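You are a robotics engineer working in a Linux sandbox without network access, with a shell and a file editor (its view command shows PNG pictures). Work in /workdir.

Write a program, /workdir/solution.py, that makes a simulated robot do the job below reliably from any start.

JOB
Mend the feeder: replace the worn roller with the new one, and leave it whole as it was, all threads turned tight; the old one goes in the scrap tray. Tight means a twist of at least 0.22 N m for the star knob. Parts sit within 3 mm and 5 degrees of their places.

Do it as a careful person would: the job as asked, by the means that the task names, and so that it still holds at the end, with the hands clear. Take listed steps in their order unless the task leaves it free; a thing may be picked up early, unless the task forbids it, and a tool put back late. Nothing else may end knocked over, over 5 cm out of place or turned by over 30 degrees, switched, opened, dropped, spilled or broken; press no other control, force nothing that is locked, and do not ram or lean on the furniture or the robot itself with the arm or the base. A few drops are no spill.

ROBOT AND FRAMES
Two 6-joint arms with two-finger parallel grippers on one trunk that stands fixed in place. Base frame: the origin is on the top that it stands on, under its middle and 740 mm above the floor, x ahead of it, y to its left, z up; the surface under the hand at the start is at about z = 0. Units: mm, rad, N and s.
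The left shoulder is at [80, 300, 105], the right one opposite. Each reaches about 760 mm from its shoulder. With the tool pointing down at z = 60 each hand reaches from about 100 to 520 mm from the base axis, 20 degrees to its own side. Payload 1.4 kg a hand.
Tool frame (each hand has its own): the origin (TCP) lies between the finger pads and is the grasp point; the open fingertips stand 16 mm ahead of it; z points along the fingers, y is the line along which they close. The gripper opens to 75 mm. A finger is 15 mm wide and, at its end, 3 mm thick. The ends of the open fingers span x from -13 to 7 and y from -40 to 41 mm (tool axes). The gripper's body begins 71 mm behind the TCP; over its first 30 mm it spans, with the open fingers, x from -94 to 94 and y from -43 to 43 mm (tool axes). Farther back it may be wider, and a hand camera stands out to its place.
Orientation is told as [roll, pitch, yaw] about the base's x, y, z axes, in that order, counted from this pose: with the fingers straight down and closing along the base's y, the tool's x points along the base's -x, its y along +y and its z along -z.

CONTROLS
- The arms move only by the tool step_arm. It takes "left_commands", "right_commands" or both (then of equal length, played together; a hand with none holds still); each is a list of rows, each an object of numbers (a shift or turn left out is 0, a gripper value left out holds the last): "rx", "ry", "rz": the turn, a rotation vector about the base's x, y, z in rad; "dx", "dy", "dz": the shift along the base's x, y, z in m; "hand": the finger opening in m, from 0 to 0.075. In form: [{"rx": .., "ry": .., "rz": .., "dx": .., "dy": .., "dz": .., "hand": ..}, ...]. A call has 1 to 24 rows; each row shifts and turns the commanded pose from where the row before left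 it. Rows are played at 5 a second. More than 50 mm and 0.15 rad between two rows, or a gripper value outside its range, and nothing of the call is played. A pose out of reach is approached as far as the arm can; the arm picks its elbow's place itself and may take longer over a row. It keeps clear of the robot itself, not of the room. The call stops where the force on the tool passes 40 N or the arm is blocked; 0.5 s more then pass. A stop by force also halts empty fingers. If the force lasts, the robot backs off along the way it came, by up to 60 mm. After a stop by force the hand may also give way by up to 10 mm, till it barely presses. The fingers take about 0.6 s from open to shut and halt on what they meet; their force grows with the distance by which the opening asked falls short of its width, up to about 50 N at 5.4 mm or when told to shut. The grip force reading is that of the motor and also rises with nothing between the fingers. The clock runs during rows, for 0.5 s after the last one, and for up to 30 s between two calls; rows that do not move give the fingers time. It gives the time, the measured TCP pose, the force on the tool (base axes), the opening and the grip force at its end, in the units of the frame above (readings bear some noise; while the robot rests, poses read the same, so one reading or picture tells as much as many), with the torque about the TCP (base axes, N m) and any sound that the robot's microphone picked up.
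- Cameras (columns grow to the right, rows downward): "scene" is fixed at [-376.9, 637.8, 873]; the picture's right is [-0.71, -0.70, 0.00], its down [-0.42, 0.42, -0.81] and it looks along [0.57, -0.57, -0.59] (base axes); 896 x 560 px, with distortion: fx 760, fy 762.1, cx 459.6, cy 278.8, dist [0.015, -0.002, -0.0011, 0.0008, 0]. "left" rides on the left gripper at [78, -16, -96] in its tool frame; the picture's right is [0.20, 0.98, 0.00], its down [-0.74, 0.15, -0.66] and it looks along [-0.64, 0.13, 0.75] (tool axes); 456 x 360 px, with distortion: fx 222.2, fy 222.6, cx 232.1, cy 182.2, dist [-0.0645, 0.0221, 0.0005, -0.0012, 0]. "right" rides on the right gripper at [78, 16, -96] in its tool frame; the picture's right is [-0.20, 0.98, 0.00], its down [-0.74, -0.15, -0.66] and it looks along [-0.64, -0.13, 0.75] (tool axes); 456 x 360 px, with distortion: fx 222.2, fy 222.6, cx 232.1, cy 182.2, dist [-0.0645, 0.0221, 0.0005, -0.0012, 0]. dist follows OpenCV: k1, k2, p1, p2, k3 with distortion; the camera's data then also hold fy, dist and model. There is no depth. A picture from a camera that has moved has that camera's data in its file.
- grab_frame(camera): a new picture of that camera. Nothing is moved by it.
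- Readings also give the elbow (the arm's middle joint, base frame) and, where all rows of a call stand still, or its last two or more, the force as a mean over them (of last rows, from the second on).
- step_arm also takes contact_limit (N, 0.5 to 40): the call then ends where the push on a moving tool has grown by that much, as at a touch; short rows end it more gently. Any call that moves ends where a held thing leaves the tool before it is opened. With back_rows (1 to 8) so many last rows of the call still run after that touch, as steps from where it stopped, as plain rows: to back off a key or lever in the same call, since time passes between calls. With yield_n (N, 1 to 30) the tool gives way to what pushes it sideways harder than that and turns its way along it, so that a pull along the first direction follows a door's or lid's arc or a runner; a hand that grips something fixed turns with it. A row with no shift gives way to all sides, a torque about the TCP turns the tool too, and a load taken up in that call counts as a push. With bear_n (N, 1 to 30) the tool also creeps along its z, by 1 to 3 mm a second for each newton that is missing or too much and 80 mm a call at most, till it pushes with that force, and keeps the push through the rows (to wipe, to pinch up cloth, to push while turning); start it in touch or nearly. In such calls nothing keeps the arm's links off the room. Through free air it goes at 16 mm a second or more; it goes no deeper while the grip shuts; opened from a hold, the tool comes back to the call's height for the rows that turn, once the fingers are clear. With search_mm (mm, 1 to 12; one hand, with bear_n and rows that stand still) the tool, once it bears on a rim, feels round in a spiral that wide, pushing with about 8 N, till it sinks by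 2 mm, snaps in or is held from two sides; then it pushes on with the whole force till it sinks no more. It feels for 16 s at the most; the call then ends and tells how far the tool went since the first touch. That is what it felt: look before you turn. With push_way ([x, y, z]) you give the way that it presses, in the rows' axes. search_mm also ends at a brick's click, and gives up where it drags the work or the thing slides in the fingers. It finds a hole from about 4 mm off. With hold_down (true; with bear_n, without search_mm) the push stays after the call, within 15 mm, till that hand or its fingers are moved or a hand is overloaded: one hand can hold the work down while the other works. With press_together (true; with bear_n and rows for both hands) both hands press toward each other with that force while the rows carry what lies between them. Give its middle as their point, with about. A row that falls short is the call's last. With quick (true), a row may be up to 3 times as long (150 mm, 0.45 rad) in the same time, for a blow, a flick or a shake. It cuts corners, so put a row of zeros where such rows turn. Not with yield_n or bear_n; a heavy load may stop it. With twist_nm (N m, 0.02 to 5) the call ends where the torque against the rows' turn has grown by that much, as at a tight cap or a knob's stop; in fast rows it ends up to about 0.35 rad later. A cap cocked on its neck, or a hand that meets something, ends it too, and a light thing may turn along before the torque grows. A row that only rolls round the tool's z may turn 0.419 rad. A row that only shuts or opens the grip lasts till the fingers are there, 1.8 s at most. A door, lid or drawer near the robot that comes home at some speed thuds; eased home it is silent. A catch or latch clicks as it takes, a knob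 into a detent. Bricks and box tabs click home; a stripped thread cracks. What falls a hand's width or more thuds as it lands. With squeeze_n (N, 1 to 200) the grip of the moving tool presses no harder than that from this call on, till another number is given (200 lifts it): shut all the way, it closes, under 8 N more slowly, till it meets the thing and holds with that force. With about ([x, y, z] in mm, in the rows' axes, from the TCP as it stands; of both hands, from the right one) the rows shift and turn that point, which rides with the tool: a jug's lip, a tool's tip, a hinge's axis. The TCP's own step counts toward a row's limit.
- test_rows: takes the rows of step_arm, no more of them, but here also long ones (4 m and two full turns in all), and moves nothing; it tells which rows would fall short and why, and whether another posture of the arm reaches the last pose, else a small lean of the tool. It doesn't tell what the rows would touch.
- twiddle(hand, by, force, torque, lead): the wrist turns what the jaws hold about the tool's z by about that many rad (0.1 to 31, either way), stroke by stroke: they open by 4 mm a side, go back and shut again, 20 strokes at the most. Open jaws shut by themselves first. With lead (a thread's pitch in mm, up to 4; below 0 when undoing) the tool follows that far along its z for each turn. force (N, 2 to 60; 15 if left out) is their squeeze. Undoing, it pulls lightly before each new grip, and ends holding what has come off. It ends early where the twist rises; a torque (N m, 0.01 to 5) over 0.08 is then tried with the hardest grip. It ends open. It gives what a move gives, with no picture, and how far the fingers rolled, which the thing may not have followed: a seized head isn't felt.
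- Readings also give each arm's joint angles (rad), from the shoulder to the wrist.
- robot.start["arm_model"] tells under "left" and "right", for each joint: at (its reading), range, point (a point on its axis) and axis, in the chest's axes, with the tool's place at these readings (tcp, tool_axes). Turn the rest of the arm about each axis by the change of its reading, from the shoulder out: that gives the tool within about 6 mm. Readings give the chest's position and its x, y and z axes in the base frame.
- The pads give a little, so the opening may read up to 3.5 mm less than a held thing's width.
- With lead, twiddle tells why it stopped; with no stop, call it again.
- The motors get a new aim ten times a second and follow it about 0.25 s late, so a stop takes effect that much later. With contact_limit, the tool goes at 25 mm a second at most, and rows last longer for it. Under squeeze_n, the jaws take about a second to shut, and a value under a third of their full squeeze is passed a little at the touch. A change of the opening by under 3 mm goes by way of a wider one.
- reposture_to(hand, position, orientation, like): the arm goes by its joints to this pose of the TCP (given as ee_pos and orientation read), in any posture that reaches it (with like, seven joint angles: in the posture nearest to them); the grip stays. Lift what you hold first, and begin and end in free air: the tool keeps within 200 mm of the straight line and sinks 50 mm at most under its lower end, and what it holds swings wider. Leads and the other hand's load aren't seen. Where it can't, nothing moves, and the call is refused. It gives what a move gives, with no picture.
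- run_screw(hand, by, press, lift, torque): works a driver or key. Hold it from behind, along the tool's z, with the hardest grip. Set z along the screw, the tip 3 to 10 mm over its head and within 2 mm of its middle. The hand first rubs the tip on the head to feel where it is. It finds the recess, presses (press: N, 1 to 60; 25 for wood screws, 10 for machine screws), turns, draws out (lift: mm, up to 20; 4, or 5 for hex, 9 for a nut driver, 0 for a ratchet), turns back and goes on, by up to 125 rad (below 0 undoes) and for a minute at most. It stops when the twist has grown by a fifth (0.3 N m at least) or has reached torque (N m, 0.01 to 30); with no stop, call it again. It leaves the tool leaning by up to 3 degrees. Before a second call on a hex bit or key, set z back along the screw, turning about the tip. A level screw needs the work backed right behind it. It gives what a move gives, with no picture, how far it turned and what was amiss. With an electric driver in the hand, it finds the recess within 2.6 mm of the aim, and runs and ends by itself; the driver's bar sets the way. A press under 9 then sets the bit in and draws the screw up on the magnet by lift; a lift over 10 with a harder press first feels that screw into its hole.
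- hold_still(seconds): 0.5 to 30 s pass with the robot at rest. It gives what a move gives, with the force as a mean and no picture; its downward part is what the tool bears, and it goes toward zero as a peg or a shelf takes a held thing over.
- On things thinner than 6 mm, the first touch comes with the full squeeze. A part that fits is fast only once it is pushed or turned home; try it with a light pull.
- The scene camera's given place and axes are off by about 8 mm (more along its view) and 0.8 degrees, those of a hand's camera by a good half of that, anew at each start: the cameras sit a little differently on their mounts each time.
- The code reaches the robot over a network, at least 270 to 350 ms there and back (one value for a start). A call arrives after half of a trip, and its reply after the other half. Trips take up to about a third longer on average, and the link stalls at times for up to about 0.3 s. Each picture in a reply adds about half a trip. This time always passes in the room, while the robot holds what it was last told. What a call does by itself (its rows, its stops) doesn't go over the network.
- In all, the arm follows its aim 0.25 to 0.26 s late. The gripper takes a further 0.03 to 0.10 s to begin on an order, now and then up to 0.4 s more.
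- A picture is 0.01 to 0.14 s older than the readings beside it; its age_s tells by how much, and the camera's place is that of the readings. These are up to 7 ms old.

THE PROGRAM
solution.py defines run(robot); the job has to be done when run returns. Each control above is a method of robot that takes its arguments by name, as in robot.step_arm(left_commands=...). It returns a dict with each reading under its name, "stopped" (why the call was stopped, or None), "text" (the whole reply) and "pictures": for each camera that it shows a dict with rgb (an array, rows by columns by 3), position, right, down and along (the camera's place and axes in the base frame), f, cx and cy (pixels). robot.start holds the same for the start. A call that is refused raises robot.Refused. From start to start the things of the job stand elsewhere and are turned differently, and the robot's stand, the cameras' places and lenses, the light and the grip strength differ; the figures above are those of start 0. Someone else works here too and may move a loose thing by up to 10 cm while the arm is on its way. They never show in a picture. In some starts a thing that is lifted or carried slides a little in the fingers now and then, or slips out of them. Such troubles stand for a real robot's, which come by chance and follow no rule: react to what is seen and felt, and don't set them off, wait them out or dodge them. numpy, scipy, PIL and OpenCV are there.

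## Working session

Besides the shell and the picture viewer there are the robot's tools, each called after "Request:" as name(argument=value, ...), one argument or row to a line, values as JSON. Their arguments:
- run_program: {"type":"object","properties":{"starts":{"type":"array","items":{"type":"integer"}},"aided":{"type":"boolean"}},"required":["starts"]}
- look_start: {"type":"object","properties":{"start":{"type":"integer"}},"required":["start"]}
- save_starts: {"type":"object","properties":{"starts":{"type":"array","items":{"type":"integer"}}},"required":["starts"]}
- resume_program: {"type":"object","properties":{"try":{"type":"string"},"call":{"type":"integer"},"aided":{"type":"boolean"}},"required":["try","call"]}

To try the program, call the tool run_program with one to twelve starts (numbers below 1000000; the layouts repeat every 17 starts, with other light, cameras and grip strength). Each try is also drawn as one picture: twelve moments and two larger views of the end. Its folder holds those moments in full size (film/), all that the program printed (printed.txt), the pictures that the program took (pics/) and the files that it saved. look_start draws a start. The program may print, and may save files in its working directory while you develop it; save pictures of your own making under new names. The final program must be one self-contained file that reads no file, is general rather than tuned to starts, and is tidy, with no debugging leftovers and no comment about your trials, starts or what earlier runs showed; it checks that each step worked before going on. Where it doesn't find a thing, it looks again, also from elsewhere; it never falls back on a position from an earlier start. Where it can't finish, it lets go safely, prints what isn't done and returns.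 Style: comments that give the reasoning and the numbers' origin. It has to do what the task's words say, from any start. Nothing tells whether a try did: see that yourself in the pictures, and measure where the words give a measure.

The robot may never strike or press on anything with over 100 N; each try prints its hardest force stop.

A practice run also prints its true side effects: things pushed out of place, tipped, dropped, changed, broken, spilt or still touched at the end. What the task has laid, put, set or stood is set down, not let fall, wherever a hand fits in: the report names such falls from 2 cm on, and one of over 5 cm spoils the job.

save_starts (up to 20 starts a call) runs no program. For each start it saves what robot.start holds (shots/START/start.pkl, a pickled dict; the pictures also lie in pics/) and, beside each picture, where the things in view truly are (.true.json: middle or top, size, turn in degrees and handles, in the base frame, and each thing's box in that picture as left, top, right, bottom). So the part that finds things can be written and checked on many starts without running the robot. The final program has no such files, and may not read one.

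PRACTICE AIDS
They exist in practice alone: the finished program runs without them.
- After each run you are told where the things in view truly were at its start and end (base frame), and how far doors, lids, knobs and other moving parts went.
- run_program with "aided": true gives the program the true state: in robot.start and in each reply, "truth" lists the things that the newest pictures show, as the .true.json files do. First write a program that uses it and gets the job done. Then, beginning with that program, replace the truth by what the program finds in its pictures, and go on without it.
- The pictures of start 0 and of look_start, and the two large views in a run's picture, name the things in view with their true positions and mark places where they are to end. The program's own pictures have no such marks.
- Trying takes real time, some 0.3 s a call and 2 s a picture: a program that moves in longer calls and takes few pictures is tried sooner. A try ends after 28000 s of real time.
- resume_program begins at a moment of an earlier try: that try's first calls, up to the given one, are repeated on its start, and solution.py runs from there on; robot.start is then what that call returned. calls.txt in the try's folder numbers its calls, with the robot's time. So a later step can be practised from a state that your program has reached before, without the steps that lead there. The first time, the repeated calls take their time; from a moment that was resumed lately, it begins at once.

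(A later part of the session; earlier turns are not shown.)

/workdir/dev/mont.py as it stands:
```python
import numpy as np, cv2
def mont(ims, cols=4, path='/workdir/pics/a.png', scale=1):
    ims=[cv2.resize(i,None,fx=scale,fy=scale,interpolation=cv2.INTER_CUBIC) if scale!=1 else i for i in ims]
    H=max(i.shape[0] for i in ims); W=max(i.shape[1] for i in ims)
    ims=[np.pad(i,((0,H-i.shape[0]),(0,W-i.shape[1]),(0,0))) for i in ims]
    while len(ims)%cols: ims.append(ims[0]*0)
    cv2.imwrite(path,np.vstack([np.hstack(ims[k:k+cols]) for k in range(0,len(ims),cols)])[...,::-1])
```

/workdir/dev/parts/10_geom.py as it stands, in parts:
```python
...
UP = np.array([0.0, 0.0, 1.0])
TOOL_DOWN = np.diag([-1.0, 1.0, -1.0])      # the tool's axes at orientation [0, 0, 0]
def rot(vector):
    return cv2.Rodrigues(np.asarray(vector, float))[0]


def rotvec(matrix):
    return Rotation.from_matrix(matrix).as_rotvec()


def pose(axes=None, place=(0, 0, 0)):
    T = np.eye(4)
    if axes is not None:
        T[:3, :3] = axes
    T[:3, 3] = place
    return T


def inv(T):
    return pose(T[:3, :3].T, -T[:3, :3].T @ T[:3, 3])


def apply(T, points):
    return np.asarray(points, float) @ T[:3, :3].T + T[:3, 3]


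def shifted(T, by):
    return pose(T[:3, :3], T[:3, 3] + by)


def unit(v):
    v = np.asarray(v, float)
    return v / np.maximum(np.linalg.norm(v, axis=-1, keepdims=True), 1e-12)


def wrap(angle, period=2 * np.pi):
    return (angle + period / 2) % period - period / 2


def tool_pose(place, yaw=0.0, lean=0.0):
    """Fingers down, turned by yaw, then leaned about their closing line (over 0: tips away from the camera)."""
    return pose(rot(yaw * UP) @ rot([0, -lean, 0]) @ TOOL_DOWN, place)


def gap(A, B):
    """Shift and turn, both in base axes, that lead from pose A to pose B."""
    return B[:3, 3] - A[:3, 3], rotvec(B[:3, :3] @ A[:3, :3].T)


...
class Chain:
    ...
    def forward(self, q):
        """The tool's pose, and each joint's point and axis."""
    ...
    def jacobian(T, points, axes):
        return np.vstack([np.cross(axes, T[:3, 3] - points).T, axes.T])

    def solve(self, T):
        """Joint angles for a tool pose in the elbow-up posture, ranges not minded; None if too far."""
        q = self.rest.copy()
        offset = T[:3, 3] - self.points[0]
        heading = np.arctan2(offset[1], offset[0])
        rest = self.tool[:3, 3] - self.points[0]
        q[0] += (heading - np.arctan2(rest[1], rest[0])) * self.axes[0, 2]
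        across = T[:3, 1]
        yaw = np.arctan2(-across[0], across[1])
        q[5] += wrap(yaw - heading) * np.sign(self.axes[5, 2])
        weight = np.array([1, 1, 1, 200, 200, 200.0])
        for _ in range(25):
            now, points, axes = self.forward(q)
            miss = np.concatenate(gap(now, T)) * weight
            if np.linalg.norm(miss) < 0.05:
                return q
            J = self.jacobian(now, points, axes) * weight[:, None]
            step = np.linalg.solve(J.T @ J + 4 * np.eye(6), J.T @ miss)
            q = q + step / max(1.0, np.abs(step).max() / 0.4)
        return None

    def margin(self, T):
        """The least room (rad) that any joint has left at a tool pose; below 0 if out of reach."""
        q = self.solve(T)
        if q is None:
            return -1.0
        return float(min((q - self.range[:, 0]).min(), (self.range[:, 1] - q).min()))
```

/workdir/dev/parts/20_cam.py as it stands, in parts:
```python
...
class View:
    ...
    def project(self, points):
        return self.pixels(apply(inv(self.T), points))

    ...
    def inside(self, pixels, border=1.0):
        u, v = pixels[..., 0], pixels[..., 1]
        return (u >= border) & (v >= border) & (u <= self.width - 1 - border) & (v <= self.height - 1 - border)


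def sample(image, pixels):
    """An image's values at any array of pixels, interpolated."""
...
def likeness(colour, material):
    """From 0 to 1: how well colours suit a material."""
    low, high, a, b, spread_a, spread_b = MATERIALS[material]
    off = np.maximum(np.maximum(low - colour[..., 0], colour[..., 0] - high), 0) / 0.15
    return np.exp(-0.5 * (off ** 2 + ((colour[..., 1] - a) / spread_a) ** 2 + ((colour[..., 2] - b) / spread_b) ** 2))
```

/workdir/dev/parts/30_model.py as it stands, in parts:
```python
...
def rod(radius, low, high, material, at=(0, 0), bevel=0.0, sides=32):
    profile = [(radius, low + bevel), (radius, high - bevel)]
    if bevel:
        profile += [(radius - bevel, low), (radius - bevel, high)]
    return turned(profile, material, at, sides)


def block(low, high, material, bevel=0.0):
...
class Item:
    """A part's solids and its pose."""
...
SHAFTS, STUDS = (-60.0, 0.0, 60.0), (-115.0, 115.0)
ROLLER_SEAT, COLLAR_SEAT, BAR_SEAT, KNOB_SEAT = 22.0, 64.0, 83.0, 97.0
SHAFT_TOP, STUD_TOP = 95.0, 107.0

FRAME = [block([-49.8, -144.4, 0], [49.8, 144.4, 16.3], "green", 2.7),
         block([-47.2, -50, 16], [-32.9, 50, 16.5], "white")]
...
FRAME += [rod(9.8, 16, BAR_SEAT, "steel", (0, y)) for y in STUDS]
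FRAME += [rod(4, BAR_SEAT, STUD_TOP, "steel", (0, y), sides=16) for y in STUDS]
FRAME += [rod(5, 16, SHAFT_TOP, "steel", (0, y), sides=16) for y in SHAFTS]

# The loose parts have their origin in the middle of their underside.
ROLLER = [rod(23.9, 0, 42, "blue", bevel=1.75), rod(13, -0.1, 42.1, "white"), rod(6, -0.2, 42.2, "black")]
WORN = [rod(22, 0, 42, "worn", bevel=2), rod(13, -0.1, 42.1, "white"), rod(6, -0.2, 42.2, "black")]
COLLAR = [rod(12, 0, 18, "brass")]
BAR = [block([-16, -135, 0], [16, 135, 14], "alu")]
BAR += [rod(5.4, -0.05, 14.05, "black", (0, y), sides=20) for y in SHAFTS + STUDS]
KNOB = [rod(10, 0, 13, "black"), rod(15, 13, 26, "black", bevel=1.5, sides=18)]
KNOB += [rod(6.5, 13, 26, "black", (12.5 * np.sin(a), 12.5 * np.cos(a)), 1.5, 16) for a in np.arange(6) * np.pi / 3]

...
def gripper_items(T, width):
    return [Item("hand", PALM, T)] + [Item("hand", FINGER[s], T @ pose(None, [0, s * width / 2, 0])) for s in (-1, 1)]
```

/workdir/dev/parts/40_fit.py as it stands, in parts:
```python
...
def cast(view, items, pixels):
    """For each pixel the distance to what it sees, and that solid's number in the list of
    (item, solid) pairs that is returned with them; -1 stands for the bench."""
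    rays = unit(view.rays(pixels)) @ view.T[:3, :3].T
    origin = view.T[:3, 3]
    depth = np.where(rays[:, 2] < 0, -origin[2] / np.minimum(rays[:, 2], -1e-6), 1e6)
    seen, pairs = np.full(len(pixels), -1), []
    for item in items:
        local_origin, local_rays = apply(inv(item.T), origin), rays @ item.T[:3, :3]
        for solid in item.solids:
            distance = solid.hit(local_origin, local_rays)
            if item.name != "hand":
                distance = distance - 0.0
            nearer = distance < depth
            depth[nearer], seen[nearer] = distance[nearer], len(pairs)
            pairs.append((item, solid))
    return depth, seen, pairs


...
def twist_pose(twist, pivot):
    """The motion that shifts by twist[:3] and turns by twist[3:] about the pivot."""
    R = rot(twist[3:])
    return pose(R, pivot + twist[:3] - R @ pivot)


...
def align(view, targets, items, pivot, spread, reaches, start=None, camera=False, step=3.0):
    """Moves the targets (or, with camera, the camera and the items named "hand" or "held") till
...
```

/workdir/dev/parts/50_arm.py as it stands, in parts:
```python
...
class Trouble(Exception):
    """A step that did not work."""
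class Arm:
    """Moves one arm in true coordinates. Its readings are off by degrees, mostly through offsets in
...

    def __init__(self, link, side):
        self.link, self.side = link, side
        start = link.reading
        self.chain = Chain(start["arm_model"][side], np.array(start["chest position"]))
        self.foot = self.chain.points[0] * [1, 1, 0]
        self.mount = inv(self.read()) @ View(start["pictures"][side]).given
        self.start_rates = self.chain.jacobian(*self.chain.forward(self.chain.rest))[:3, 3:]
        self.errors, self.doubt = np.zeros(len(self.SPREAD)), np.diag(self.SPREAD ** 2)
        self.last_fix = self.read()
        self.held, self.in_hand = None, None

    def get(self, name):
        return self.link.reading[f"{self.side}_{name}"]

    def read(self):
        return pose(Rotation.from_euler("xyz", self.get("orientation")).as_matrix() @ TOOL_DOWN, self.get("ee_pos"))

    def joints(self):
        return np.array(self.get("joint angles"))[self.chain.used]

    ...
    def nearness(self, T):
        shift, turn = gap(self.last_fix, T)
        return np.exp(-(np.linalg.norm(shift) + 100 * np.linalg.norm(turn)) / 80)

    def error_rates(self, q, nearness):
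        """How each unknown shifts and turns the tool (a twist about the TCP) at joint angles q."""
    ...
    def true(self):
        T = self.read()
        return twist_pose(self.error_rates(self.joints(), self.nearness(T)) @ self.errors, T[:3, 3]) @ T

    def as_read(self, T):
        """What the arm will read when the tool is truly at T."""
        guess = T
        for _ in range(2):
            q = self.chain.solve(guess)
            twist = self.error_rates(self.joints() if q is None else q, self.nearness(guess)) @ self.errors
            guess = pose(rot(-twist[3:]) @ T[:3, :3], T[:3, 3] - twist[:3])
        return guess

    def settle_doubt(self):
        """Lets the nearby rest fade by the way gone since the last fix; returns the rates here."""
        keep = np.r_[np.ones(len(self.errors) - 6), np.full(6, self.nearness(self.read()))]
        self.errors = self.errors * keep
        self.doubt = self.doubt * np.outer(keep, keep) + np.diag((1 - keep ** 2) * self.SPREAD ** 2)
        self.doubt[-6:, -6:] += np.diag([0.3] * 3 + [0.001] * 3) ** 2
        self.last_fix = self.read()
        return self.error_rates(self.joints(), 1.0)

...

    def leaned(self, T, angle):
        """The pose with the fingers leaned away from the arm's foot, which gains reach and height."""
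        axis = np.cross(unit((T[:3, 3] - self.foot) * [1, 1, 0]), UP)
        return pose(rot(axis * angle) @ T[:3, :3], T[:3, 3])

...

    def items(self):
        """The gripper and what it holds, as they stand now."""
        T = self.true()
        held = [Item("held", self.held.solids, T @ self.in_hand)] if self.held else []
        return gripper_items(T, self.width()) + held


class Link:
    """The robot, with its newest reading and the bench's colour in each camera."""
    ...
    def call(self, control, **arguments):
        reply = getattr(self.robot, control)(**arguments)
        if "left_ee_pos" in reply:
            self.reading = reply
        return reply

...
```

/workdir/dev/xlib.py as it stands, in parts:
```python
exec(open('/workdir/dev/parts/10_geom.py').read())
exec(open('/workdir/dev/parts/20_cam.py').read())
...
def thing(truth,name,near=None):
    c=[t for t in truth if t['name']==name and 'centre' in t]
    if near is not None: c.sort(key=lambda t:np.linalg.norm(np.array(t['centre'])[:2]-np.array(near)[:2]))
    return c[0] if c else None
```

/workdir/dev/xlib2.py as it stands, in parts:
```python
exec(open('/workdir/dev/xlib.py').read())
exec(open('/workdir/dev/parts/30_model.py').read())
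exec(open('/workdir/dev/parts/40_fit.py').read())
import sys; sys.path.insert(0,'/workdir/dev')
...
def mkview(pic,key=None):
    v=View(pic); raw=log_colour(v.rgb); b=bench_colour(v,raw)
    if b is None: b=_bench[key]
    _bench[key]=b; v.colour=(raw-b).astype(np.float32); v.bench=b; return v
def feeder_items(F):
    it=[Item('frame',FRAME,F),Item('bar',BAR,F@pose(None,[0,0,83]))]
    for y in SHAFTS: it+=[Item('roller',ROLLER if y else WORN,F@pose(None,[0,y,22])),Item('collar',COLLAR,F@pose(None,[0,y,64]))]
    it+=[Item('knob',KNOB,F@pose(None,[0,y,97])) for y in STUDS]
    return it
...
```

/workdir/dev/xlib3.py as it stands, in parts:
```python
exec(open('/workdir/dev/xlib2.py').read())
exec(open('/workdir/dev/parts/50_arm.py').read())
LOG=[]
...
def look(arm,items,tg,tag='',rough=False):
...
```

View /workdir/pics/a.png

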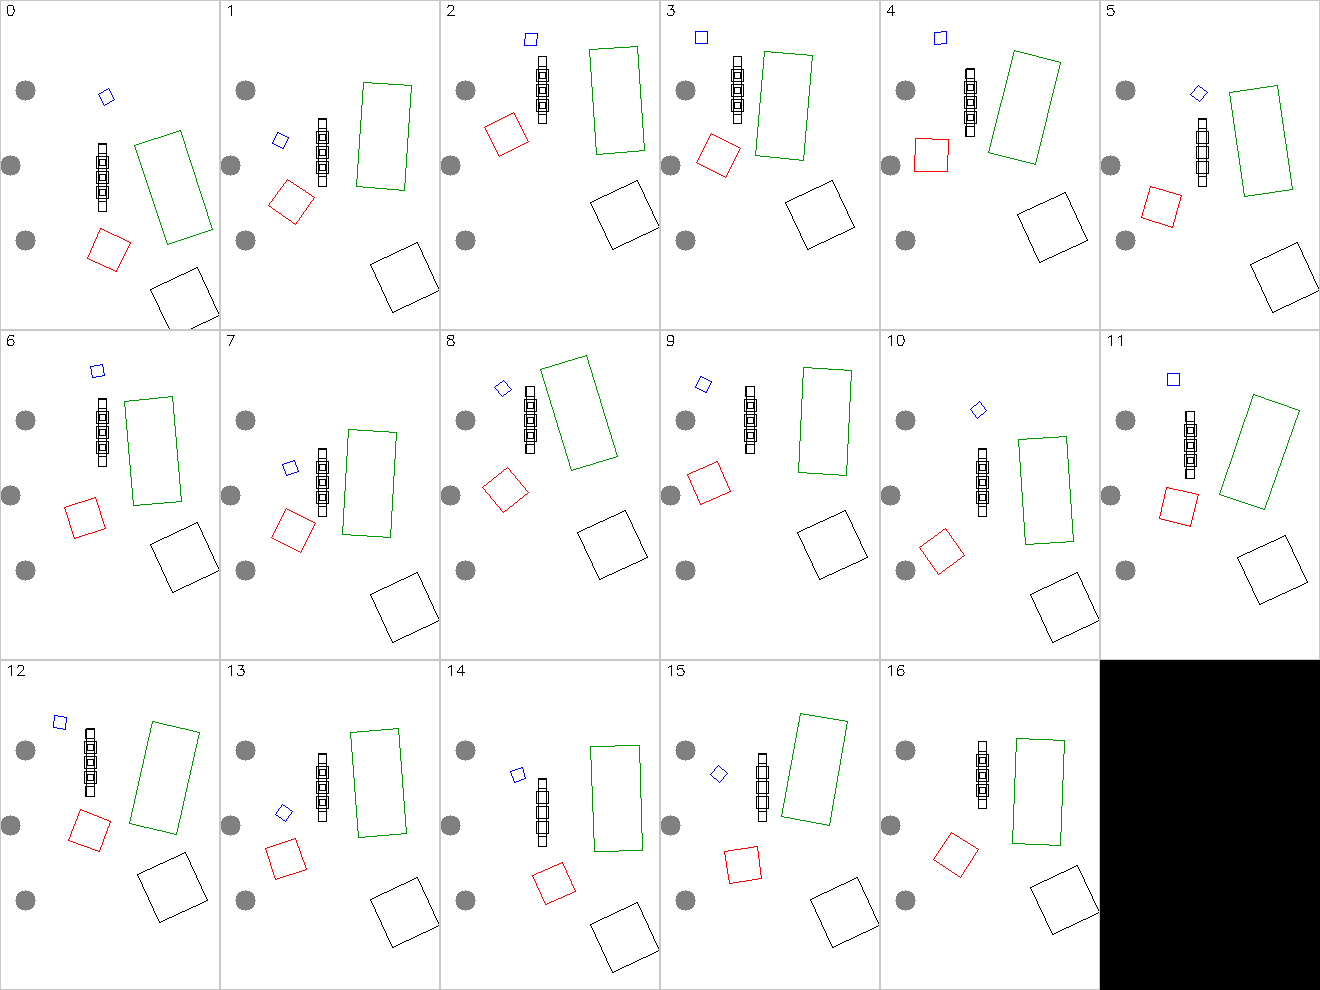

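```bash
cd /workdir; python - <<'EOF'
import re
p='dev/parts/10_geom.py'; s=open(p).read()
s=s.replace('''    def solve(self, T):
        """Joint angles for a tool pose in the elbow-up posture, ranges not minded; None if too far."""
        q = self.rest.copy()
''','''    def first_guess(self, T):
        q = self.rest.copy()
''')
s=s.replace('''        q[5] += wrap(yaw - heading) * np.sign(self.axes[5, 2])
        weight''','''        q[5] += wrap(yaw - heading) * np.sign(self.axes[5, 2])
        return q

    def solve(self, T, near=None):
        """Joint angles for a tool pose in the elbow-up posture, ranges not minded; None if too far."""
        q = self.first_guess(T) if near is None else near
        weight''')
s=s.replace('''        across = T[:3, 1]
        yaw = np.arctan2(-across[0], across[1])
        q[5] += wrap(yaw - heading)''','''        q[5] += wrap(yaw_of(T) - heading)''')
s=s.replace('''    def margin(self, T):
        """The least room (rad) that any joint has left at a tool pose; below 0 if out of reach."""
        q = self.solve(T)
        if q is None:
            return -1.0
        return float(min((q - self.range[:, 0]).min(), (self.range[:, 1] - q).min()))''','''    def room(self, q):
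        """The least way (rad) that any joint has left; below 0 if out of reach."""
        return -1.0 if q is None else float(min((q - self.range[:, 0]).min(), (self.range[:, 1] - q).min()))

    def rates(self, q):
        return self.jacobian(*self.forward(q))''')
s=s.replace('''def gap(A, B):''','''def yaw_of(T):
    """A tool's or a part's turn about the vertical, told by its y axis: the line that the grip closes along."""
    return np.arctan2(-T[0, 1], T[1, 1])


def upright(place, yaw=0.0):
    return pose(rot(yaw * UP), place)


def tilt_of(T):
    return np.arccos(np.clip(T[2, 2], -1, 1))


def gap(A, B):''')
open(p,'w').write(s)

p='dev/parts/30_model.py'; s=open(p).read()
s=s.replace("SHAFT_TOP, STUD_TOP = 95.0, 107.0","SHAFT_TOP, STUD_TOP = 95.0, 107.5")
s=s.replace('''FRAME += [rod(4, BAR_SEAT, STUD_TOP, "steel", (0, y), sides=16) for y in STUDS]
FRAME += [rod(5, 16, SHAFT_TOP, "steel", (0, y), sides=16) for y in SHAFTS]''','''FRAME += [rod(4, BAR_SEAT, STUD_TOP, "steel", (0, y), 0.7, 16) for y in STUDS]
FRAME += [rod(5, 16, SHAFT_TOP, "steel", (0, y), 1.3, 16) for y in SHAFTS]''')
s=s.replace("# The loose parts have their origin in the middle of their underside.","# The loose parts have their origin in the middle of their underside, and are gripped along their y.")
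s=s.replace('''BAR = [block([-16, -135, 0], [16, 135, 14], "alu")]
BAR += [rod(5.4, -0.05, 14.05, "black", (0, y), sides=20) for y in SHAFTS + STUDS]''','''BAR = [block([-135, -16, 0], [135, 16, 14], "alu")]
BAR += [rod(5.5 if x in SHAFTS else 4.8, -0.05, 14.05, "black", (x, 0), sides=20) for x in SHAFTS + STUDS]''')
s=s.replace("(12.5 * np.sin(a), 12.5 * np.cos(a))","(12.5 * np.cos(a), 12.5 * np.sin(a))")
open(p,'w').write(s)

p='dev/parts/40_fit.py'; s=open(p).read()
s=s.replace('''            if item.name != "hand":
                distance = distance - 0.0
''','')
open(p,'w').write(s)

p='dev/xlib2.py'; s=open(p).read()
s=s.replace("F@pose(None,[0,0,83])","F@upright([0,0,83],np.pi/2)").replace("F@pose(None,[0,y,97])","F@upright([0,y,97],np.pi/2)")
open(p,'w').write(s)

p='dev/parts/50_arm.py'; s=open(p).read()
a=s.index("    def as_read(self, T):"); b=s.index("    def settle_doubt")
s=s[:a]+'''    def as_read(self, T):
        """What the arm will read when the tool is truly at T."""
        guess, q = T, None
        for _ in range(2):
            q = self.chain.solve(guess, q)
            twist = self.error_rates(self.joints() if q is None else q, self.nearness(guess)) @ self.errors
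            guess = pose(rot(-twist[3:]) @ T[:3, :3], T[:3, 3] - twist[:3])
        return guess

    def as_true(self, T, q):
        return twist_pose(self.error_rates(q, self.nearness(T)) @ self.errors, T[:3, 3]) @ T

'''+s[b:]
s=s.replace('''        T = self.read()
        return twist_pose(self.error_rates(self.joints(), self.nearness(T)) @ self.errors, T[:3, 3]) @ T
''','''        return self.as_true(self.read(), self.joints())
''')
a=s.index("    def leaned(self, T, angle):"); b=s.index("    def items(self):")
s=s[:a]+'''    def leaned(self, T, angle, pivot=None):
        """The pose with the fingers leaned away from the arm's foot, which gains reach and height.
        It turns about the pivot (tool frame), or about the TCP."""
        axis = np.cross(unit((T[:3, 3] - self.foot) * [1, 1, 0]), UP)
        return twist_pose(np.r_[0, 0, 0, axis * angle], T[:3, 3] if pivot is None else apply(T, pivot)) @ T

    def least_lean(self, T, room=0.02, pivot=None, most=0.7):
        """The least outward lean at which a pose (as read) leaves each joint this much room, with
        the joint angles there; (inf, None) where no lean up to the most helps."""
        low, high = 0.0, np.inf
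        for angle in [a for a in (0.0, 0.05, 0.15, 0.3, 0.5) if a < most] + [most]:
            q = self.chain.solve(self.leaned(T, angle, pivot))
            if self.chain.room(q) >= room:
                high = angle
                break
            low = angle
        if high > most:
            return np.inf, None
        while high - low > 0.008:
            middle = (low + high) / 2
            trial = self.chain.solve(self.leaned(T, middle, pivot), q)
            low, high, q = (low, middle, trial) if self.chain.room(trial) >= room else (middle, high, q)
        return high, q

    def lean_needed(self, T, room=0.04, most=0.7):
        """The same for a true pose, with room to spare for later corrections."""
        return self.least_lean(self.as_read(T), room, most=most)[0]

    # -- moving

    def play(self, rows, **options):
        """Plays rows of (shift in mm, turn, opening in mm or None)."""
        commands = []
        for shift, turn, width in rows:
            commands.append(dict(zip(("dx", "dy", "dz", "rx", "ry", "rz"), map(float, np.r_[shift / 1000, turn]))))
            if width is not None:
                commands[-1]["hand"] = float(np.clip(width, 0, 75)) / 1000
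        for first in range(0, len(commands), 24):
            reply = self.link.call("step_arm", **{f"{self.side}_commands": commands[first:first + 24]}, **options)
            if reply["stopped"] or "out of reach" in reply["text"]:
                self.slack, self.aim = np.zeros(6), self.read()      # the command now lies where the tool is
                return False
        return True

    def drive(self, steps, **options):
        """Goes on from the last command through steps of (pose as read, opening), a row each where
        the row limits allow. Each joint is led by its play in the way that it moves."""
        pivot = self.in_hand[:3, 3] if self.held else None
        longest = 3.0 if options.get("quick") else 1.0
        aim, slack, rows = self.aim, self.slack, []
        command = twist_pose(self.chain.rates(self.joints()) @ slack, aim[:3, 3]) @ aim
        before = self.chain.solve(aim, self.joints())
        for aim, width in steps:
            lean, q = self.least_lean(aim, pivot=pivot)
            if q is None:
                raise Trouble(f"the {self.side} arm cannot reach {np.round(aim[:3, 3])}")
            aim = self.leaned(aim, lean, pivot)
            moved = q - (q if before is None else before)
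            slack, before = np.where(np.abs(moved) > 0.0015, np.sign(moved) * self.PLAY, slack), q
            goal = twist_pose(self.chain.rates(q) @ slack, aim[:3, 3]) @ aim
            shift, turn = gap(command, goal)
            count = int(np.ceil(max(np.linalg.norm(shift) / 48, np.linalg.norm(turn) / 0.146, 1e-6) / longest))
            rows += [(shift / count, turn / count, width)] * count
            command = goal
        self.aim, self.slack = aim, slack
        return self.play(rows, **options)

    def anchor(self):
        """In free air the tool is where it has been told to be: this takes up sag and load."""
        self.aim = self.read()

    def line(self, start, goal, pace):
        """Steps along a straight line between two poses (as read), at most pace mm each."""
        shift, turn = gap(start, goal)
        count = int(np.ceil(max(np.linalg.norm(shift) / pace, np.linalg.norm(turn) / 0.12, 1e-6)))
        return [(pose(rot(turn * k / count) @ start[:3, :3], start[:3, 3] + shift * k / count), None)
                for k in range(1, count + 1)]

    def move(self, T, pace=20.0, **options):
        """Straight to a true pose, from free air."""
        self.anchor()
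        return self.press(T, pace, **options)

    def press(self, T, pace=5.0, **options):
        """The same from the last command, so that the way that a contact holds back is not added again."""
        return self.drive(self.line(self.aim, self.as_read(T), pace), **options)

    def grip(self, width, **options):
        return self.play([(np.zeros(3), np.zeros(3), width)], **options)

'''+s[b:]
s=s.replace('''    def __init__(self, link, side):
        self.link, self.side = link, side''','''    # How far each joint's friction lets it trail the command (rad), measured on small moves.
    PLAY = np.array([3, 9, 8, 3.5, 4, 4]) / 1000

    def __init__(self, link, side):
        self.link, self.side = link, side''')
s=s.replace('''        self.last_fix = self.read()
        self.held, self.in_hand = None, None''','''        self.last_fix = self.read()
        self.aim, self.slack = self.read(), np.zeros(6)
        self.held, self.in_hand = None, None''')
s=s.replace("self.start_rates = self.chain.jacobian(*self.chain.forward(self.chain.rest))[:3, 3:]","self.start_rates = self.chain.rates(self.chain.rest)[:3, 3:]")
open(p,'w').write(s)
EOF
cat > solution.py <<'EOF'
exec(open('/workdir/dev/xlib3.py').read())
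def run(robot):
    link=Link(robot); link.reading=pickle.load(open('/workdir/shots/9/start.pkl','rb')); a=Arm(link,'left'); h='left'; link.reading=robot.start
    t0=time.time()
    def b(tag):
        r=link.reading
        print(tag,r['t'],'real',round(time.time()-t0),a.true()[:3,3].round(1),round(np.degrees(yaw_of(a.true())),1),'F',r['left_contact_force'],'Mz',r['left_ft_torque'][2],'w',r['left_width'],r['left_finger_force'],(r['stopped'] or '')[:90],r.get('heard',''))
    a.mount=pickle.load(open('/workdir/runs/008_start9/log.pkl','rb'))[0]['mount']
    c=np.array([320,300,0.]); F=pose(None,c)
    items=feeder_items(F)[:-1]; tg=[i for i in items if i.solids is not WORN and i.solids is not KNOB]
    k=c+[0,115,0]; b('start')
    a.move(shifted(a.true(),[0,0,20])); look(a,items,tg,'first',True); b('up')
    a.move(tool_pose(k+[0,0,145],-1.2)); look(a,items,tg,'second'); b('second')
    a.held=Item('knob',KNOB,None); a.in_hand=pose(TOOL_DOWN,[0,0,20])
    def inhand(v):
        T=v.T@inv(a.mount); it=Item('held',KNOB,T@a.in_hand); R=np.kron(np.eye(2),T[:3,:3])
        fit=align(v,[it],items+gripper_items(T,a.width())+[it],T[:3,3],R@np.diag(np.array([2,0.4,1,0.002,0.005,0.01])**2)@R.T,[6,4,3,2,2],step=1.5)
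        a.in_hand=inv(T)@it.T; print('  inhand',round(fit.share,2),fit.count,a.in_hand[:3,3],np.degrees(rotvec(a.in_hand[:3,:3]@TOOL_DOWN)),'centre',apply(it.T,[0,0,13]))
    def knob(tag):
        v,t=look(a,items,tg,tag); kn=thing(t,'star knob',k); print('   KNOB',kn and (kn['centre'],kn['yaw'],kn['tilt'])); 
        if a.held: inhand(v)
    def goal(z,deg): return upright(k+[0,0,z],np.radians(deg))@inv(a.in_hand)
    for z in (122,112):
        a.move(goal(z,30)); knob('down')
    for i in range(6):
        e=goal(111,30)[:3,3]-a.true()[:3,3]; print('err',e)
        if np.hypot(*e[:2])<0.6: break
        a.move(goal(111,30))
    def glide(steps,**o): return a.drive([(a.as_read(goal(z,deg)),w) for z,deg,w in steps],**o)
    a.anchor(); pitch=1.25
    a.press(goal(100,30),3); b('press'); knob('pressed')
    for end in (0,-90):
        y0=np.degrees(yaw_of(a.true()))
        glide([(100,y,30) for y in np.arange(y0,end,-7.5)]); b('in'); knob('in'); z0=a.read()[2,3]
        a.press(goal(118,end),8); b('pull'); print('rose',a.read()[2,3]-z0)
        free=a.read()[2,3]-z0>4
        if not free: break
        a.move(goal(111,end)); a.move(goal(111,end)); a.press(goal(97,end),3); b('press'); knob('pressed')
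    if free: return
    z=104.6; a.held=None; a.in_hand=pose(TOOL_DOWN,[0,0,24])
    glide([(z,end,30)]*2+[(z,end,48)]*2+[(z,y,48) for y in np.linspace(end,-90,6)],quick=True)
    y=end+60*round((-90-end)/60)
    for s in range(11):
        st=[(z,y,48)]*2+[(z,y+22.5*i,48) for i in range(1,9)]+[(z,y+180,30)]*3+[(z-pitch*i/20,y+180-18*i,30) for i in range(1,11)]; z-=pitch/2
        glide(st,quick=True,twist_nm=0.3); b('in %d'%s)
        if a.width()<31: return
        if s%5==0: knob('in')
    for s in range(3):
        glide([(z,y,48)]*2+[(z,y+22.5*i,48) for i in range(1,9)]+[(z,y+180,24)]*3,quick=True)
        ok=glide([(z-pitch*i/120,y+180-3*i,24) for i in range(1,61)],twist_nm=0.15); b('slow'); knob('slow'); z-=pitch/2
        if not ok: break
    y=np.degrees(yaw_of(a.true())); z=97
    for j in range(1,14):
        glide([(z,y-2*j,24)]*3); b('step %d'%j)
        if abs(link.reading['left_ft_torque'][2])>1.5 or 'crack' in link.reading['text']: break
    knob('tight'); a.press(a.true()); a.grip(60); knob('end')
EOF
```

```text
(no output)
```

Request:
resume_program(
  try="008_start9",
  call=44,
  aided=true,
)

```text
start 9: the program crashed; ended at 142 s after 15 calls; force stops 0; side effects: none; picture: runs/011_start9/film.png
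truly, at the start (base frame, mm): rubber roller middle [320.0, 360.0, 43.0], turned -90.0 degrees; brass collar middle [320.0, 360.0, 73.0], turned -90.0 degrees; new roller middle [134.0, 441.0, 21.0], turned 156.0 degrees; brass collar middle [320.0, 300.0, 73.0], turned -90.0 degrees; rubber roller middle [320.0, 240.0, 43.0], turned -90.0 degrees; brass collar middle [320.0, 240.0, 73.0], turned -90.0 degrees; bridge bar middle [320.0, 300.0, 90.0], turned -90.0 degrees; star knob middle [320.0, 415.0, 110.0], turned -90.0 degrees; star knob middle [320.0, 185.0, 110.0], turned -90.0 degrees; worn roller middle [320.0, 300.0, 43.0], turned -90.0 degrees; leaflet middle [620.0, 294.0, 133.0], turned -93.0 degrees; edge band roll middle [650.0, -200.0, 11.0], turned -65.0 degrees; scrap tray middle [155.0, 48.0, 18.0], turned -67.0 degrees
truly, at the end (base frame, mm): rubber roller middle [320.0, 360.0, 43.0], turned -90.0 degrees; brass collar middle [320.0, 360.0, 73.0], turned -90.0 degrees; new roller middle [134.0, 441.0, 21.0], turned 156.0 degrees; brass collar middle [320.0, 300.0, 73.0], turned -90.0 degrees; rubber roller middle [320.0, 240.0, 43.0], turned -90.0 degrees; brass collar middle [320.0, 240.0, 73.0], turned -90.0 degrees; bridge bar middle [320.0, 300.0, 90.0], turned -90.0 degrees; star knob middle [320.0, 415.0, 118.0], turned 0.0 degrees; star knob middle [320.0, 185.0, 110.0], turned -90.0 degrees; worn roller middle [320.0, 300.0, 43.0], turned -90.0 degrees; edge band roll middle [650.0, -200.0, 11.0], turned -65.0 degrees; leaflet middle [620.0, 294.0, 133.0], turned -93.0 degrees; scrap tray middle [155.0, 48.0, 18.0], turned -67.0 degrees
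start 117.1 real 0 [317.4 410.3 128.1] 88.1 F [0.7, 0.5, -0.9] Mz 0.0 w 32.2 19.8  
  look first 0.89 124 corr [0.64 3.31 1.67] [ 0.1  -1.77  1.66] true [318.94 412.71 153.37] [ 0.69  0.27 89.77]
up 118.2 real 7 [318.9 412.7 153.4] 89.8 F [-3.1, -2.5, -3.8] Mz -0.01 w 32.2 19.8  
  look second 0.91 277 corr [-0.96  2.04  0.35] [ 0.26 -0.54  0.45] true [321.01 415.63 147.37] [ -0.08   0.23 -68.29]
second 124.5 real 34 [321.  415.6 147.4] -68.3 F [3.5, 1.3, 1.6] Mz 0.02 w 32.2 19.8  
  look down 0.97 222 corr [ 0.33 -1.44 -0.92] [-0.12  0.14 -0.28] true [320.44 414.34 140.01] [-0.04  0.35 29.96]
   KNOB ([318.0, 414.0, 133.0], 29.0, 1)
  inhand 0.77 58 [ 1.9   0.13 19.76] [-0.   -0.01 -0.04] centre [318.69 413.48 133.26]
  look down 0.97 207 corr [-0.12 -0.39 -0.76] [-0.02  0.01  0.03] true [321.25 415.18 132.31] [-0.06  0.19 29.77]
   KNOB ([319.0, 415.0, 126.0], 29.0, 0)
  inhand 0.76 55 [ 1.87  0.21 19.73] [-0.01  0.02  0.06] centre [319.51 414.41 125.59]
err [ 0.47  0.58 -1.58]
err [0.35 0.45 0.47]
press 134.2 real 73 [321.9 415.7 123.6] 30.1 F [5.3, 1.4, 4.8] Mz 0.01 w 32.2 20.3  
  look pressed 0.94 183 corr [0.23 0.02 0.43] [-0.02  0.03 -0.01] true [322.14 415.68 124.04] [-0.2  -0.41 30.12]
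   KNOB ([320.0, 415.0, 118.0], 29.0, 0)
  inhand 0.68 53 [ 1.97  0.22 19.66] [-0.01  0.07  0.18] centre [320.39 414.89 117.37]
in 136.8 real 85 [322.7 413.6 124.1] 1.0 F [5.0, 1.4, 5.3] Mz 0.1 w 32.2 19.9  
  look in 0.97 412 corr [-0.33  1.06 -0.25] [-0.14 -0.19  0.05] true [322.33 414.7  123.81] [-0.34 -1.32  1.01]
   KNOB ([320.0, 415.0, 118.0], 0.0, 0)
  inhand 0.57 45 [ 2.1   0.22 19.6 ] [-0.01  0.13  0.19] centre [320.41 414.85 117.16]
pull 138.9 real 95 [321.2 414.1 124.8] 0.5 F [-5.7, -1.0, -10.5] Mz 0.03 w 32.2 19.8  
rose 1.2000000000000028
Traceback (most recent call last):
  File "solution.py", line 45, in run
    glide(st,quick=True,twist_nm=0.3); b('in %d'%s)
    ~~~~~^^^^^^^^^^^^^^^^^^^^^^^^^^^^
  File "solution.py", line 29, in glide
    def glide(steps,**o): return a.drive([(a.as_read(goal(z,deg)),w) for z,deg,w in steps],**o)
                                 ~~~~~~~^^^^^^^^^^^^^^^^^^^^^^^^^^^^^^^^^^^^^^^^^^^^^^^^^^^^^^^
  File "<string>", line 153, in drive
<run_path>.Trouble: the left arm cannot reach [321. 410. 126.]
```

```bash
cd /workdir; d=$(ls -d runs/* | tail -1); echo $d; ls -l --time-style=full-iso $d/solution.py $d/printed.txt | awk '{print $7,$9}'; sed -e 's/corr.*true/true/' $d/printed.txt | cut -c1-190 | grep -v "look " | head -52
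```

```text
runs/011_start9
17:55:46.593720605 runs/011_start9/printed.txt
17:53:46.644142565 runs/011_start9/solution.py
start 117.1 real 0 [317.4 410.3 128.1] 88.1 F [0.7, 0.5, -0.9] Mz 0.0 w 32.2 19.8  
up 118.2 real 7 [318.9 412.7 153.4] 89.8 F [-3.1, -2.5, -3.8] Mz -0.01 w 32.2 19.8  
second 124.5 real 34 [321.  415.6 147.4] -68.3 F [3.5, 1.3, 1.6] Mz 0.02 w 32.2 19.8  
   KNOB ([318.0, 414.0, 133.0], 29.0, 1)
  inhand 0.77 58 [ 1.9   0.13 19.76] [-0.   -0.01 -0.04] centre [318.69 413.48 133.26]
   KNOB ([319.0, 415.0, 126.0], 29.0, 0)
  inhand 0.76 55 [ 1.87  0.21 19.73] [-0.01  0.02  0.06] centre [319.51 414.41 125.59]
err [ 0.47  0.58 -1.58]
err [0.35 0.45 0.47]
press 134.2 real 73 [321.9 415.7 123.6] 30.1 F [5.3, 1.4, 4.8] Mz 0.01 w 32.2 20.3  
   KNOB ([320.0, 415.0, 118.0], 29.0, 0)
  inhand 0.68 53 [ 1.97  0.22 19.66] [-0.01  0.07  0.18] centre [320.39 414.89 117.37]
in 136.8 real 85 [322.7 413.6 124.1] 1.0 F [5.0, 1.4, 5.3] Mz 0.1 w 32.2 19.9  
   KNOB ([320.0, 415.0, 118.0], 0.0, 0)
  inhand 0.57 45 [ 2.1   0.22 19.6 ] [-0.01  0.13  0.19] centre [320.41 414.85 117.16]
pull 138.9 real 95 [321.2 414.1 124.8] 0.5 F [-5.7, -1.0, -10.5] Mz 0.03 w 32.2 19.8  
rose 1.2000000000000028
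Traceback (most recent call last):
  File "solution.py", line 45, in run
    glide(st,quick=True,twist_nm=0.3); b('in %d'%s)
    ~~~~~^^^^^^^^^^^^^^^^^^^^^^^^^^^^
  File "solution.py", line 29, in glide
    def glide(steps,**o): return a.drive([(a.as_read(goal(z,deg)),w) for z,deg,w in steps],**o)
                                 ~~~~~~~^^^^^^^^^^^^^^^^^^^^^^^^^^^^^^^^^^^^^^^^^^^^^^^^^^^^^^^
  File "<string>", line 153, in drive
<run_path>.Trouble: the left arm cannot reach [321. 410. 126.]
```

```bash
cd /workdir
python - <<'EOF'
s=open('solution.py').read()
s=s.replace("np.linspace(end,-90,6)],quick=True)","np.linspace(end,-60,4)],quick=True)").replace("y=end+60*round((-90-end)/60)","y=-60")
s=s.replace("tool_pose(k+[0,0,145],-1.2)","tool_pose(k+[0,0,145],0.2)")
open('solution.py','w').write(s)
EOF
```

```text
(no output)
```

Request:
resume_program(
  try="008_start9",
  call=44,
  aided=true,
)

```text
start 9: the program ran to its end; ended at 263 s after 54 calls; force stops 0; side effects: none; picture: runs/012_start9/film.png
truly, at the start (base frame, mm): rubber roller middle [320.0, 360.0, 43.0], turned -90.0 degrees; brass collar middle [320.0, 360.0, 73.0], turned -90.0 degrees; new roller middle [134.0, 441.0, 21.0], turned 156.0 degrees; brass collar middle [320.0, 300.0, 73.0], turned -90.0 degrees; rubber roller middle [320.0, 240.0, 43.0], turned -90.0 degrees; brass collar middle [320.0, 240.0, 73.0], turned -90.0 degrees; bridge bar middle [320.0, 300.0, 90.0], turned -90.0 degrees; star knob middle [320.0, 415.0, 110.0], turned -90.0 degrees; star knob middle [320.0, 185.0, 110.0], turned -90.0 degrees; worn roller middle [320.0, 300.0, 43.0], turned -90.0 degrees; leaflet middle [620.0, 294.0, 133.0], turned -93.0 degrees; edge band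 roll middle [650.0, -200.0, 11.0], turned -65.0 degrees; scrap tray middle [155.0, 48.0, 18.0], turned -67.0 degrees
truly, at the end (base frame, mm): rubber roller middle [320.0, 360.0, 43.0], turned -90.0 degrees; brass collar middle [320.0, 360.0, 73.0], turned -90.0 degrees; new roller middle [134.0, 441.0, 21.0], turned 156.0 degrees; brass collar middle [320.0, 300.0, 73.0], turned -90.0 degrees; rubber roller middle [320.0, 240.0, 43.0], turned -90.0 degrees; brass collar middle [320.0, 240.0, 73.0], turned -90.0 degrees; bridge bar middle [320.0, 300.0, 90.0], turned -90.0 degrees; star knob middle [320.0, 415.0, 110.0], turned -3.0 degrees; star knob middle [320.0, 185.0, 110.0], turned -90.0 degrees; worn roller middle [320.0, 300.0, 43.0], turned -90.0 degrees; edge band roll middle [650.0, -200.0, 11.0], turned -65.0 degrees; leaflet middle [620.0, 294.0, 133.0], turned -93.0 degrees; scrap tray middle [155.0, 48.0, 18.0], turned -67.0 degrees
6 F [5.4, 2.3, 2.1] Mz 0.07 w 36.4 53.2  
in 8 192.3 real 262 [318.7 416.1 123.8] -59.6 F [5.3, 1.9, 3.9] Mz 0.11 w 35.8 52.9  
in 9 198.3 real 284 [318.1 417.2 123.1] -59.8 F [5.6, 3.9, 3.4] Mz 0.11 w 33.5 27.3  
in 10 204.4 real 309 [318.4 416.8 122.3] -59.8 F [4.6, 1.1, 1.7] Mz 0.03 w 32.4 20.9  
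  look in 0.86 306 corr [ 0.34 -0.15 -0.1 ] [-0.03 -0.04  0.06] true [318.73 416.62 122.19] [ -0.19  -0.42 -59.77]
   KNOB ([320.0, 415.0, 111.0], -120.0, 0)
slow 226.6 real 424 [318.3 417.1 120.9] -59.5 F [3.3, 2.3, 1.9] Mz 0.08 w 33.8 51.6  
  look slow 0.84 283 corr [-0.04  0.16  0.09] [ 0.01  0.01 -0.  ] true [318.29 417.26 120.95] [ -0.48  -0.18 -59.54]
   KNOB ([320.0, 415.0, 110.0], 68.0, 0)
slow 240.0 real 488 [320.3 414.  120.9] 65.8 F [1.5, 1.3, 1.4] Mz 0.01 w 34.9 53.8 stopped in row 20 (left hand): the torque grew by the amount asked; the commanded pose is  
  look slow 0.96 120 corr [-0.65 -0.25  0.13] [ 0.   -0.02  0.06] true [319.62 413.75 121.07] [-0.64  0.31 65.86]
   KNOB ([320.0, 415.0, 110.0], 18.0, 0)
step 1 242.2 real 496 [319.4 413.5 120.9] 65.1 F [-4.0, -0.7, 0.2] Mz 0.17 w 34.9 54.4  
step 2 243.6 real 500 [319.5 413.8 120.9] 63.3 F [-4.2, -1.3, 0.1] Mz 0.25 w 34.9 54.2  
step 3 245.0 real 505 [319.5 413.7 120.9] 61.3 F [-4.5, 0.1, -0.2] Mz 0.24 w 34.9 53.7  
step 4 246.5 real 508 [319.5 413.7 120.9] 59.9 F [-3.5, 0.1, 0.8] Mz 0.29 w 34.9 53.9  
step 5 248.0 real 512 [319.5 413.7 120.9] 58.5 F [-4.1, -0.2, -0.4] Mz 0.36 w 34.9 54.1  
step 6 249.4 real 518 [319.4 413.7 120.9] 56.3 F [-3.8, 0.5, -0.7] Mz 0.35 w 34.9 54.2  
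step 7 250.8 real 522 [319.4 413.8 120.9] 54.6 F [-3.5, 0.2, -0.6] Mz 0.34 w 34.9 54.9  
step 8 252.3 real 530 [319.4 413.8 120.9] 53.1 F [-4.3, 0.1, 0.1] Mz 0.38 w 34.9 53.9  
step 9 253.8 real 535 [319.4 413.8 121. ] 51.3 F [-2.5, -0.4, 0.4] Mz 0.49 w 34.9 53.9  
step 10 255.2 real 542 [319.4 413.8 120.9] 49.7 F [-4.6, 0.0, 0.8] Mz 0.5 w 34.9 54.2  
step 11 256.6 real 548 [319.3 413.8 120.9] 48.0 F [-4.3, 1.4, -0.2] Mz 0.54 w 34.9 53.7  
step 12 258.1 real 556 [319.3 413.9 120.9] 46.5 F [-5.7, 0.0, -0.3] Mz 0.65 w 34.9 53.6  
step 13 259.6 real 563 [319.3 413.8 120.9] 44.9 F [-3.1, 0.3, 0.9] Mz 0.66 w 34.9 54.2  
  look tight 0.96 111 corr [ 0.21  0.15 -0.27] [-0.12 -0.05  0.23] true [319.54 413.99 120.59] [-0.74  0.82 45.15]
   KNOB ([320.0, 415.0, 110.0], -3.0, 0)
  look end 0.97 111 corr [-0.1   0.51 -0.09] [ 0.08  0.   -0.08] true [319.35 414.02 120.52] [-0.91  0.89 45.3 ]
   KNOB ([320.0, 415.0, 110.0], -3.0, 0)
```

```bash
cd /workdir; d=$(ls -d runs/* | tail -1); echo $d; sed -e 's/corr.*true/true/' $d/printed.txt | cut -c1-190 | grep -v "look " | head -40 | tail -32
```

```text
runs/012_start9
err [0.09 0.07 0.51]
press 129.6 real 45 [322.2 416.1 124.1] 30.1 F [4.5, 1.0, 7.4] Mz 0.02 w 32.2 20.2  
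   KNOB ([320.0, 415.0, 118.0], 29.0, 0)
  inhand 0.71 56 [ 2.09  0.19 19.56] [-0.01  0.04  0.2 ] centre [320.31 414.85 117.6 ]
in 132.2 real 57 [322.4 414.6 124.1] 0.8 F [1.1, -1.3, 3.3] Mz 0.1 w 32.2 19.9  
   KNOB ([320.0, 415.0, 118.0], 0.0, 0)
  inhand 0.56 44 [ 2.2   0.18 19.49] [-0.02  0.09  0.21] centre [320.27 414.83 117.32]
pull 134.3 real 68 [321.3 413.4 125. ] 0.3 F [-7.0, -1.8, -12.2] Mz 0.02 w 32.2 19.8  
rose 1.2999999999999972
in 0 143.1 real 101 [319.8 414.9 128.8] -60.0 F [4.1, 0.7, 3.2] Mz 0.09 w 32.4 20.1  
   KNOB ([320.0, 415.0, 117.0], -179.0, 0)
in 1 149.6 real 128 [318.7 416.4 128.1] -59.7 F [-0.1, -0.3, -0.1] Mz 0.09 w 32.6 22.8  
in 2 155.7 real 149 [318.6 416.4 127.6] -59.6 F [3.5, 1.0, 2.8] Mz 0.08 w 34.2 31.7  
in 3 162.1 real 174 [318.5 416.7 126.9] -59.5 F [4.7, 2.1, 2.1] Mz 0.09 w 35.1 52.6  
in 4 168.1 real 194 [318.5 416.6 126.4] -59.3 F [0.8, 0.7, -1.2] Mz 0.01 w 35.8 52.9  
in 5 173.9 real 214 [318.6 417.1 126. ] -59.6 F [3.9, 3.3, 3.2] Mz 0.1 w 36.4 53.4  
   KNOB ([320.0, 415.0, 114.0], 24.0, 0)
in 6 180.4 real 233 [318.3 416.6 124.9] -59.5 F [3.8, 1.6, 1.6] Mz 0.09 w 36.5 53.2  
in 7 186.4 real 247 [318.4 416.5 124.1] -59.6 F [5.4, 2.3, 2.1] Mz 0.07 w 36.4 53.2  
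in 8 192.3 real 262 [318.7 416.1 123.8] -59.6 F [5.3, 1.9, 3.9] Mz 0.11 w 35.8 52.9  
in 9 198.3 real 284 [318.1 417.2 123.1] -59.8 F [5.6, 3.9, 3.4] Mz 0.11 w 33.5 27.3  
in 10 204.4 real 309 [318.4 416.8 122.3] -59.8 F [4.6, 1.1, 1.7] Mz 0.03 w 32.4 20.9  
   KNOB ([320.0, 415.0, 111.0], -120.0, 0)
slow 226.6 real 424 [318.3 417.1 120.9] -59.5 F [3.3, 2.3, 1.9] Mz 0.08 w 33.8 51.6  
   KNOB ([320.0, 415.0, 110.0], 68.0, 0)
slow 240.0 real 488 [320.3 414.  120.9] 65.8 F [1.5, 1.3, 1.4] Mz 0.01 w 34.9 53.8 stopped in row 20 (left hand): the torque grew by the amount asked; the commanded pose is  
   KNOB ([320.0, 415.0, 110.0], 18.0, 0)
step 1 242.2 real 496 [319.4 413.5 120.9] 65.1 F [-4.0, -0.7, 0.2] Mz 0.17 w 34.9 54.4  
step 2 243.6 real 500 [319.5 413.8 120.9] 63.3 F [-4.2, -1.3, 0.1] Mz 0.25 w 34.9 54.2  
step 3 245.0 real 505 [319.5 413.7 120.9] 61.3 F [-4.5, 0.1, -0.2] Mz 0.24 w 34.9 53.7  
step 4 246.5 real 508 [319.5 413.7 120.9] 59.9 F [-3.5, 0.1, 0.8] Mz 0.29 w 34.9 53.9  
step 5 248.0 real 512 [319.5 413.7 120.9] 58.5 F [-4.1, -0.2, -0.4] Mz 0.36 w 34.9 54.1  
```

```bash
cd /workdir
cat > dev/t_rect.py <<'EOF'
exec(open('/workdir/dev/xlib2.py').read())
ims=[]
for s in range(0,17,2):
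    st=pickle.load(open(f'shots/{s}/start.pkl','rb')); v=mkview(st['pictures']['scene'])
    g=np.stack(np.meshgrid(np.arange(-150,900,4),np.arange(900,-900,-4)),-1); P=np.dstack([g,np.zeros(g.shape[:2])])
    px=v.project(P); a=(255*(sample(v.rgb,px)/255.)**0.7).astype('uint8'); a[~v.inside(px)]=0
    l=likeness(sample(v.colour,px),'bench')>0.15; a[l&v.inside(px),1]=230
    for y in (-600,0,600): a[(900-y)//4]=255
    a[:,150//4]=255; ims.append(a)
mont(ims,5)
EOF
python dev/t_rect.py
```

```text
(no output)
```

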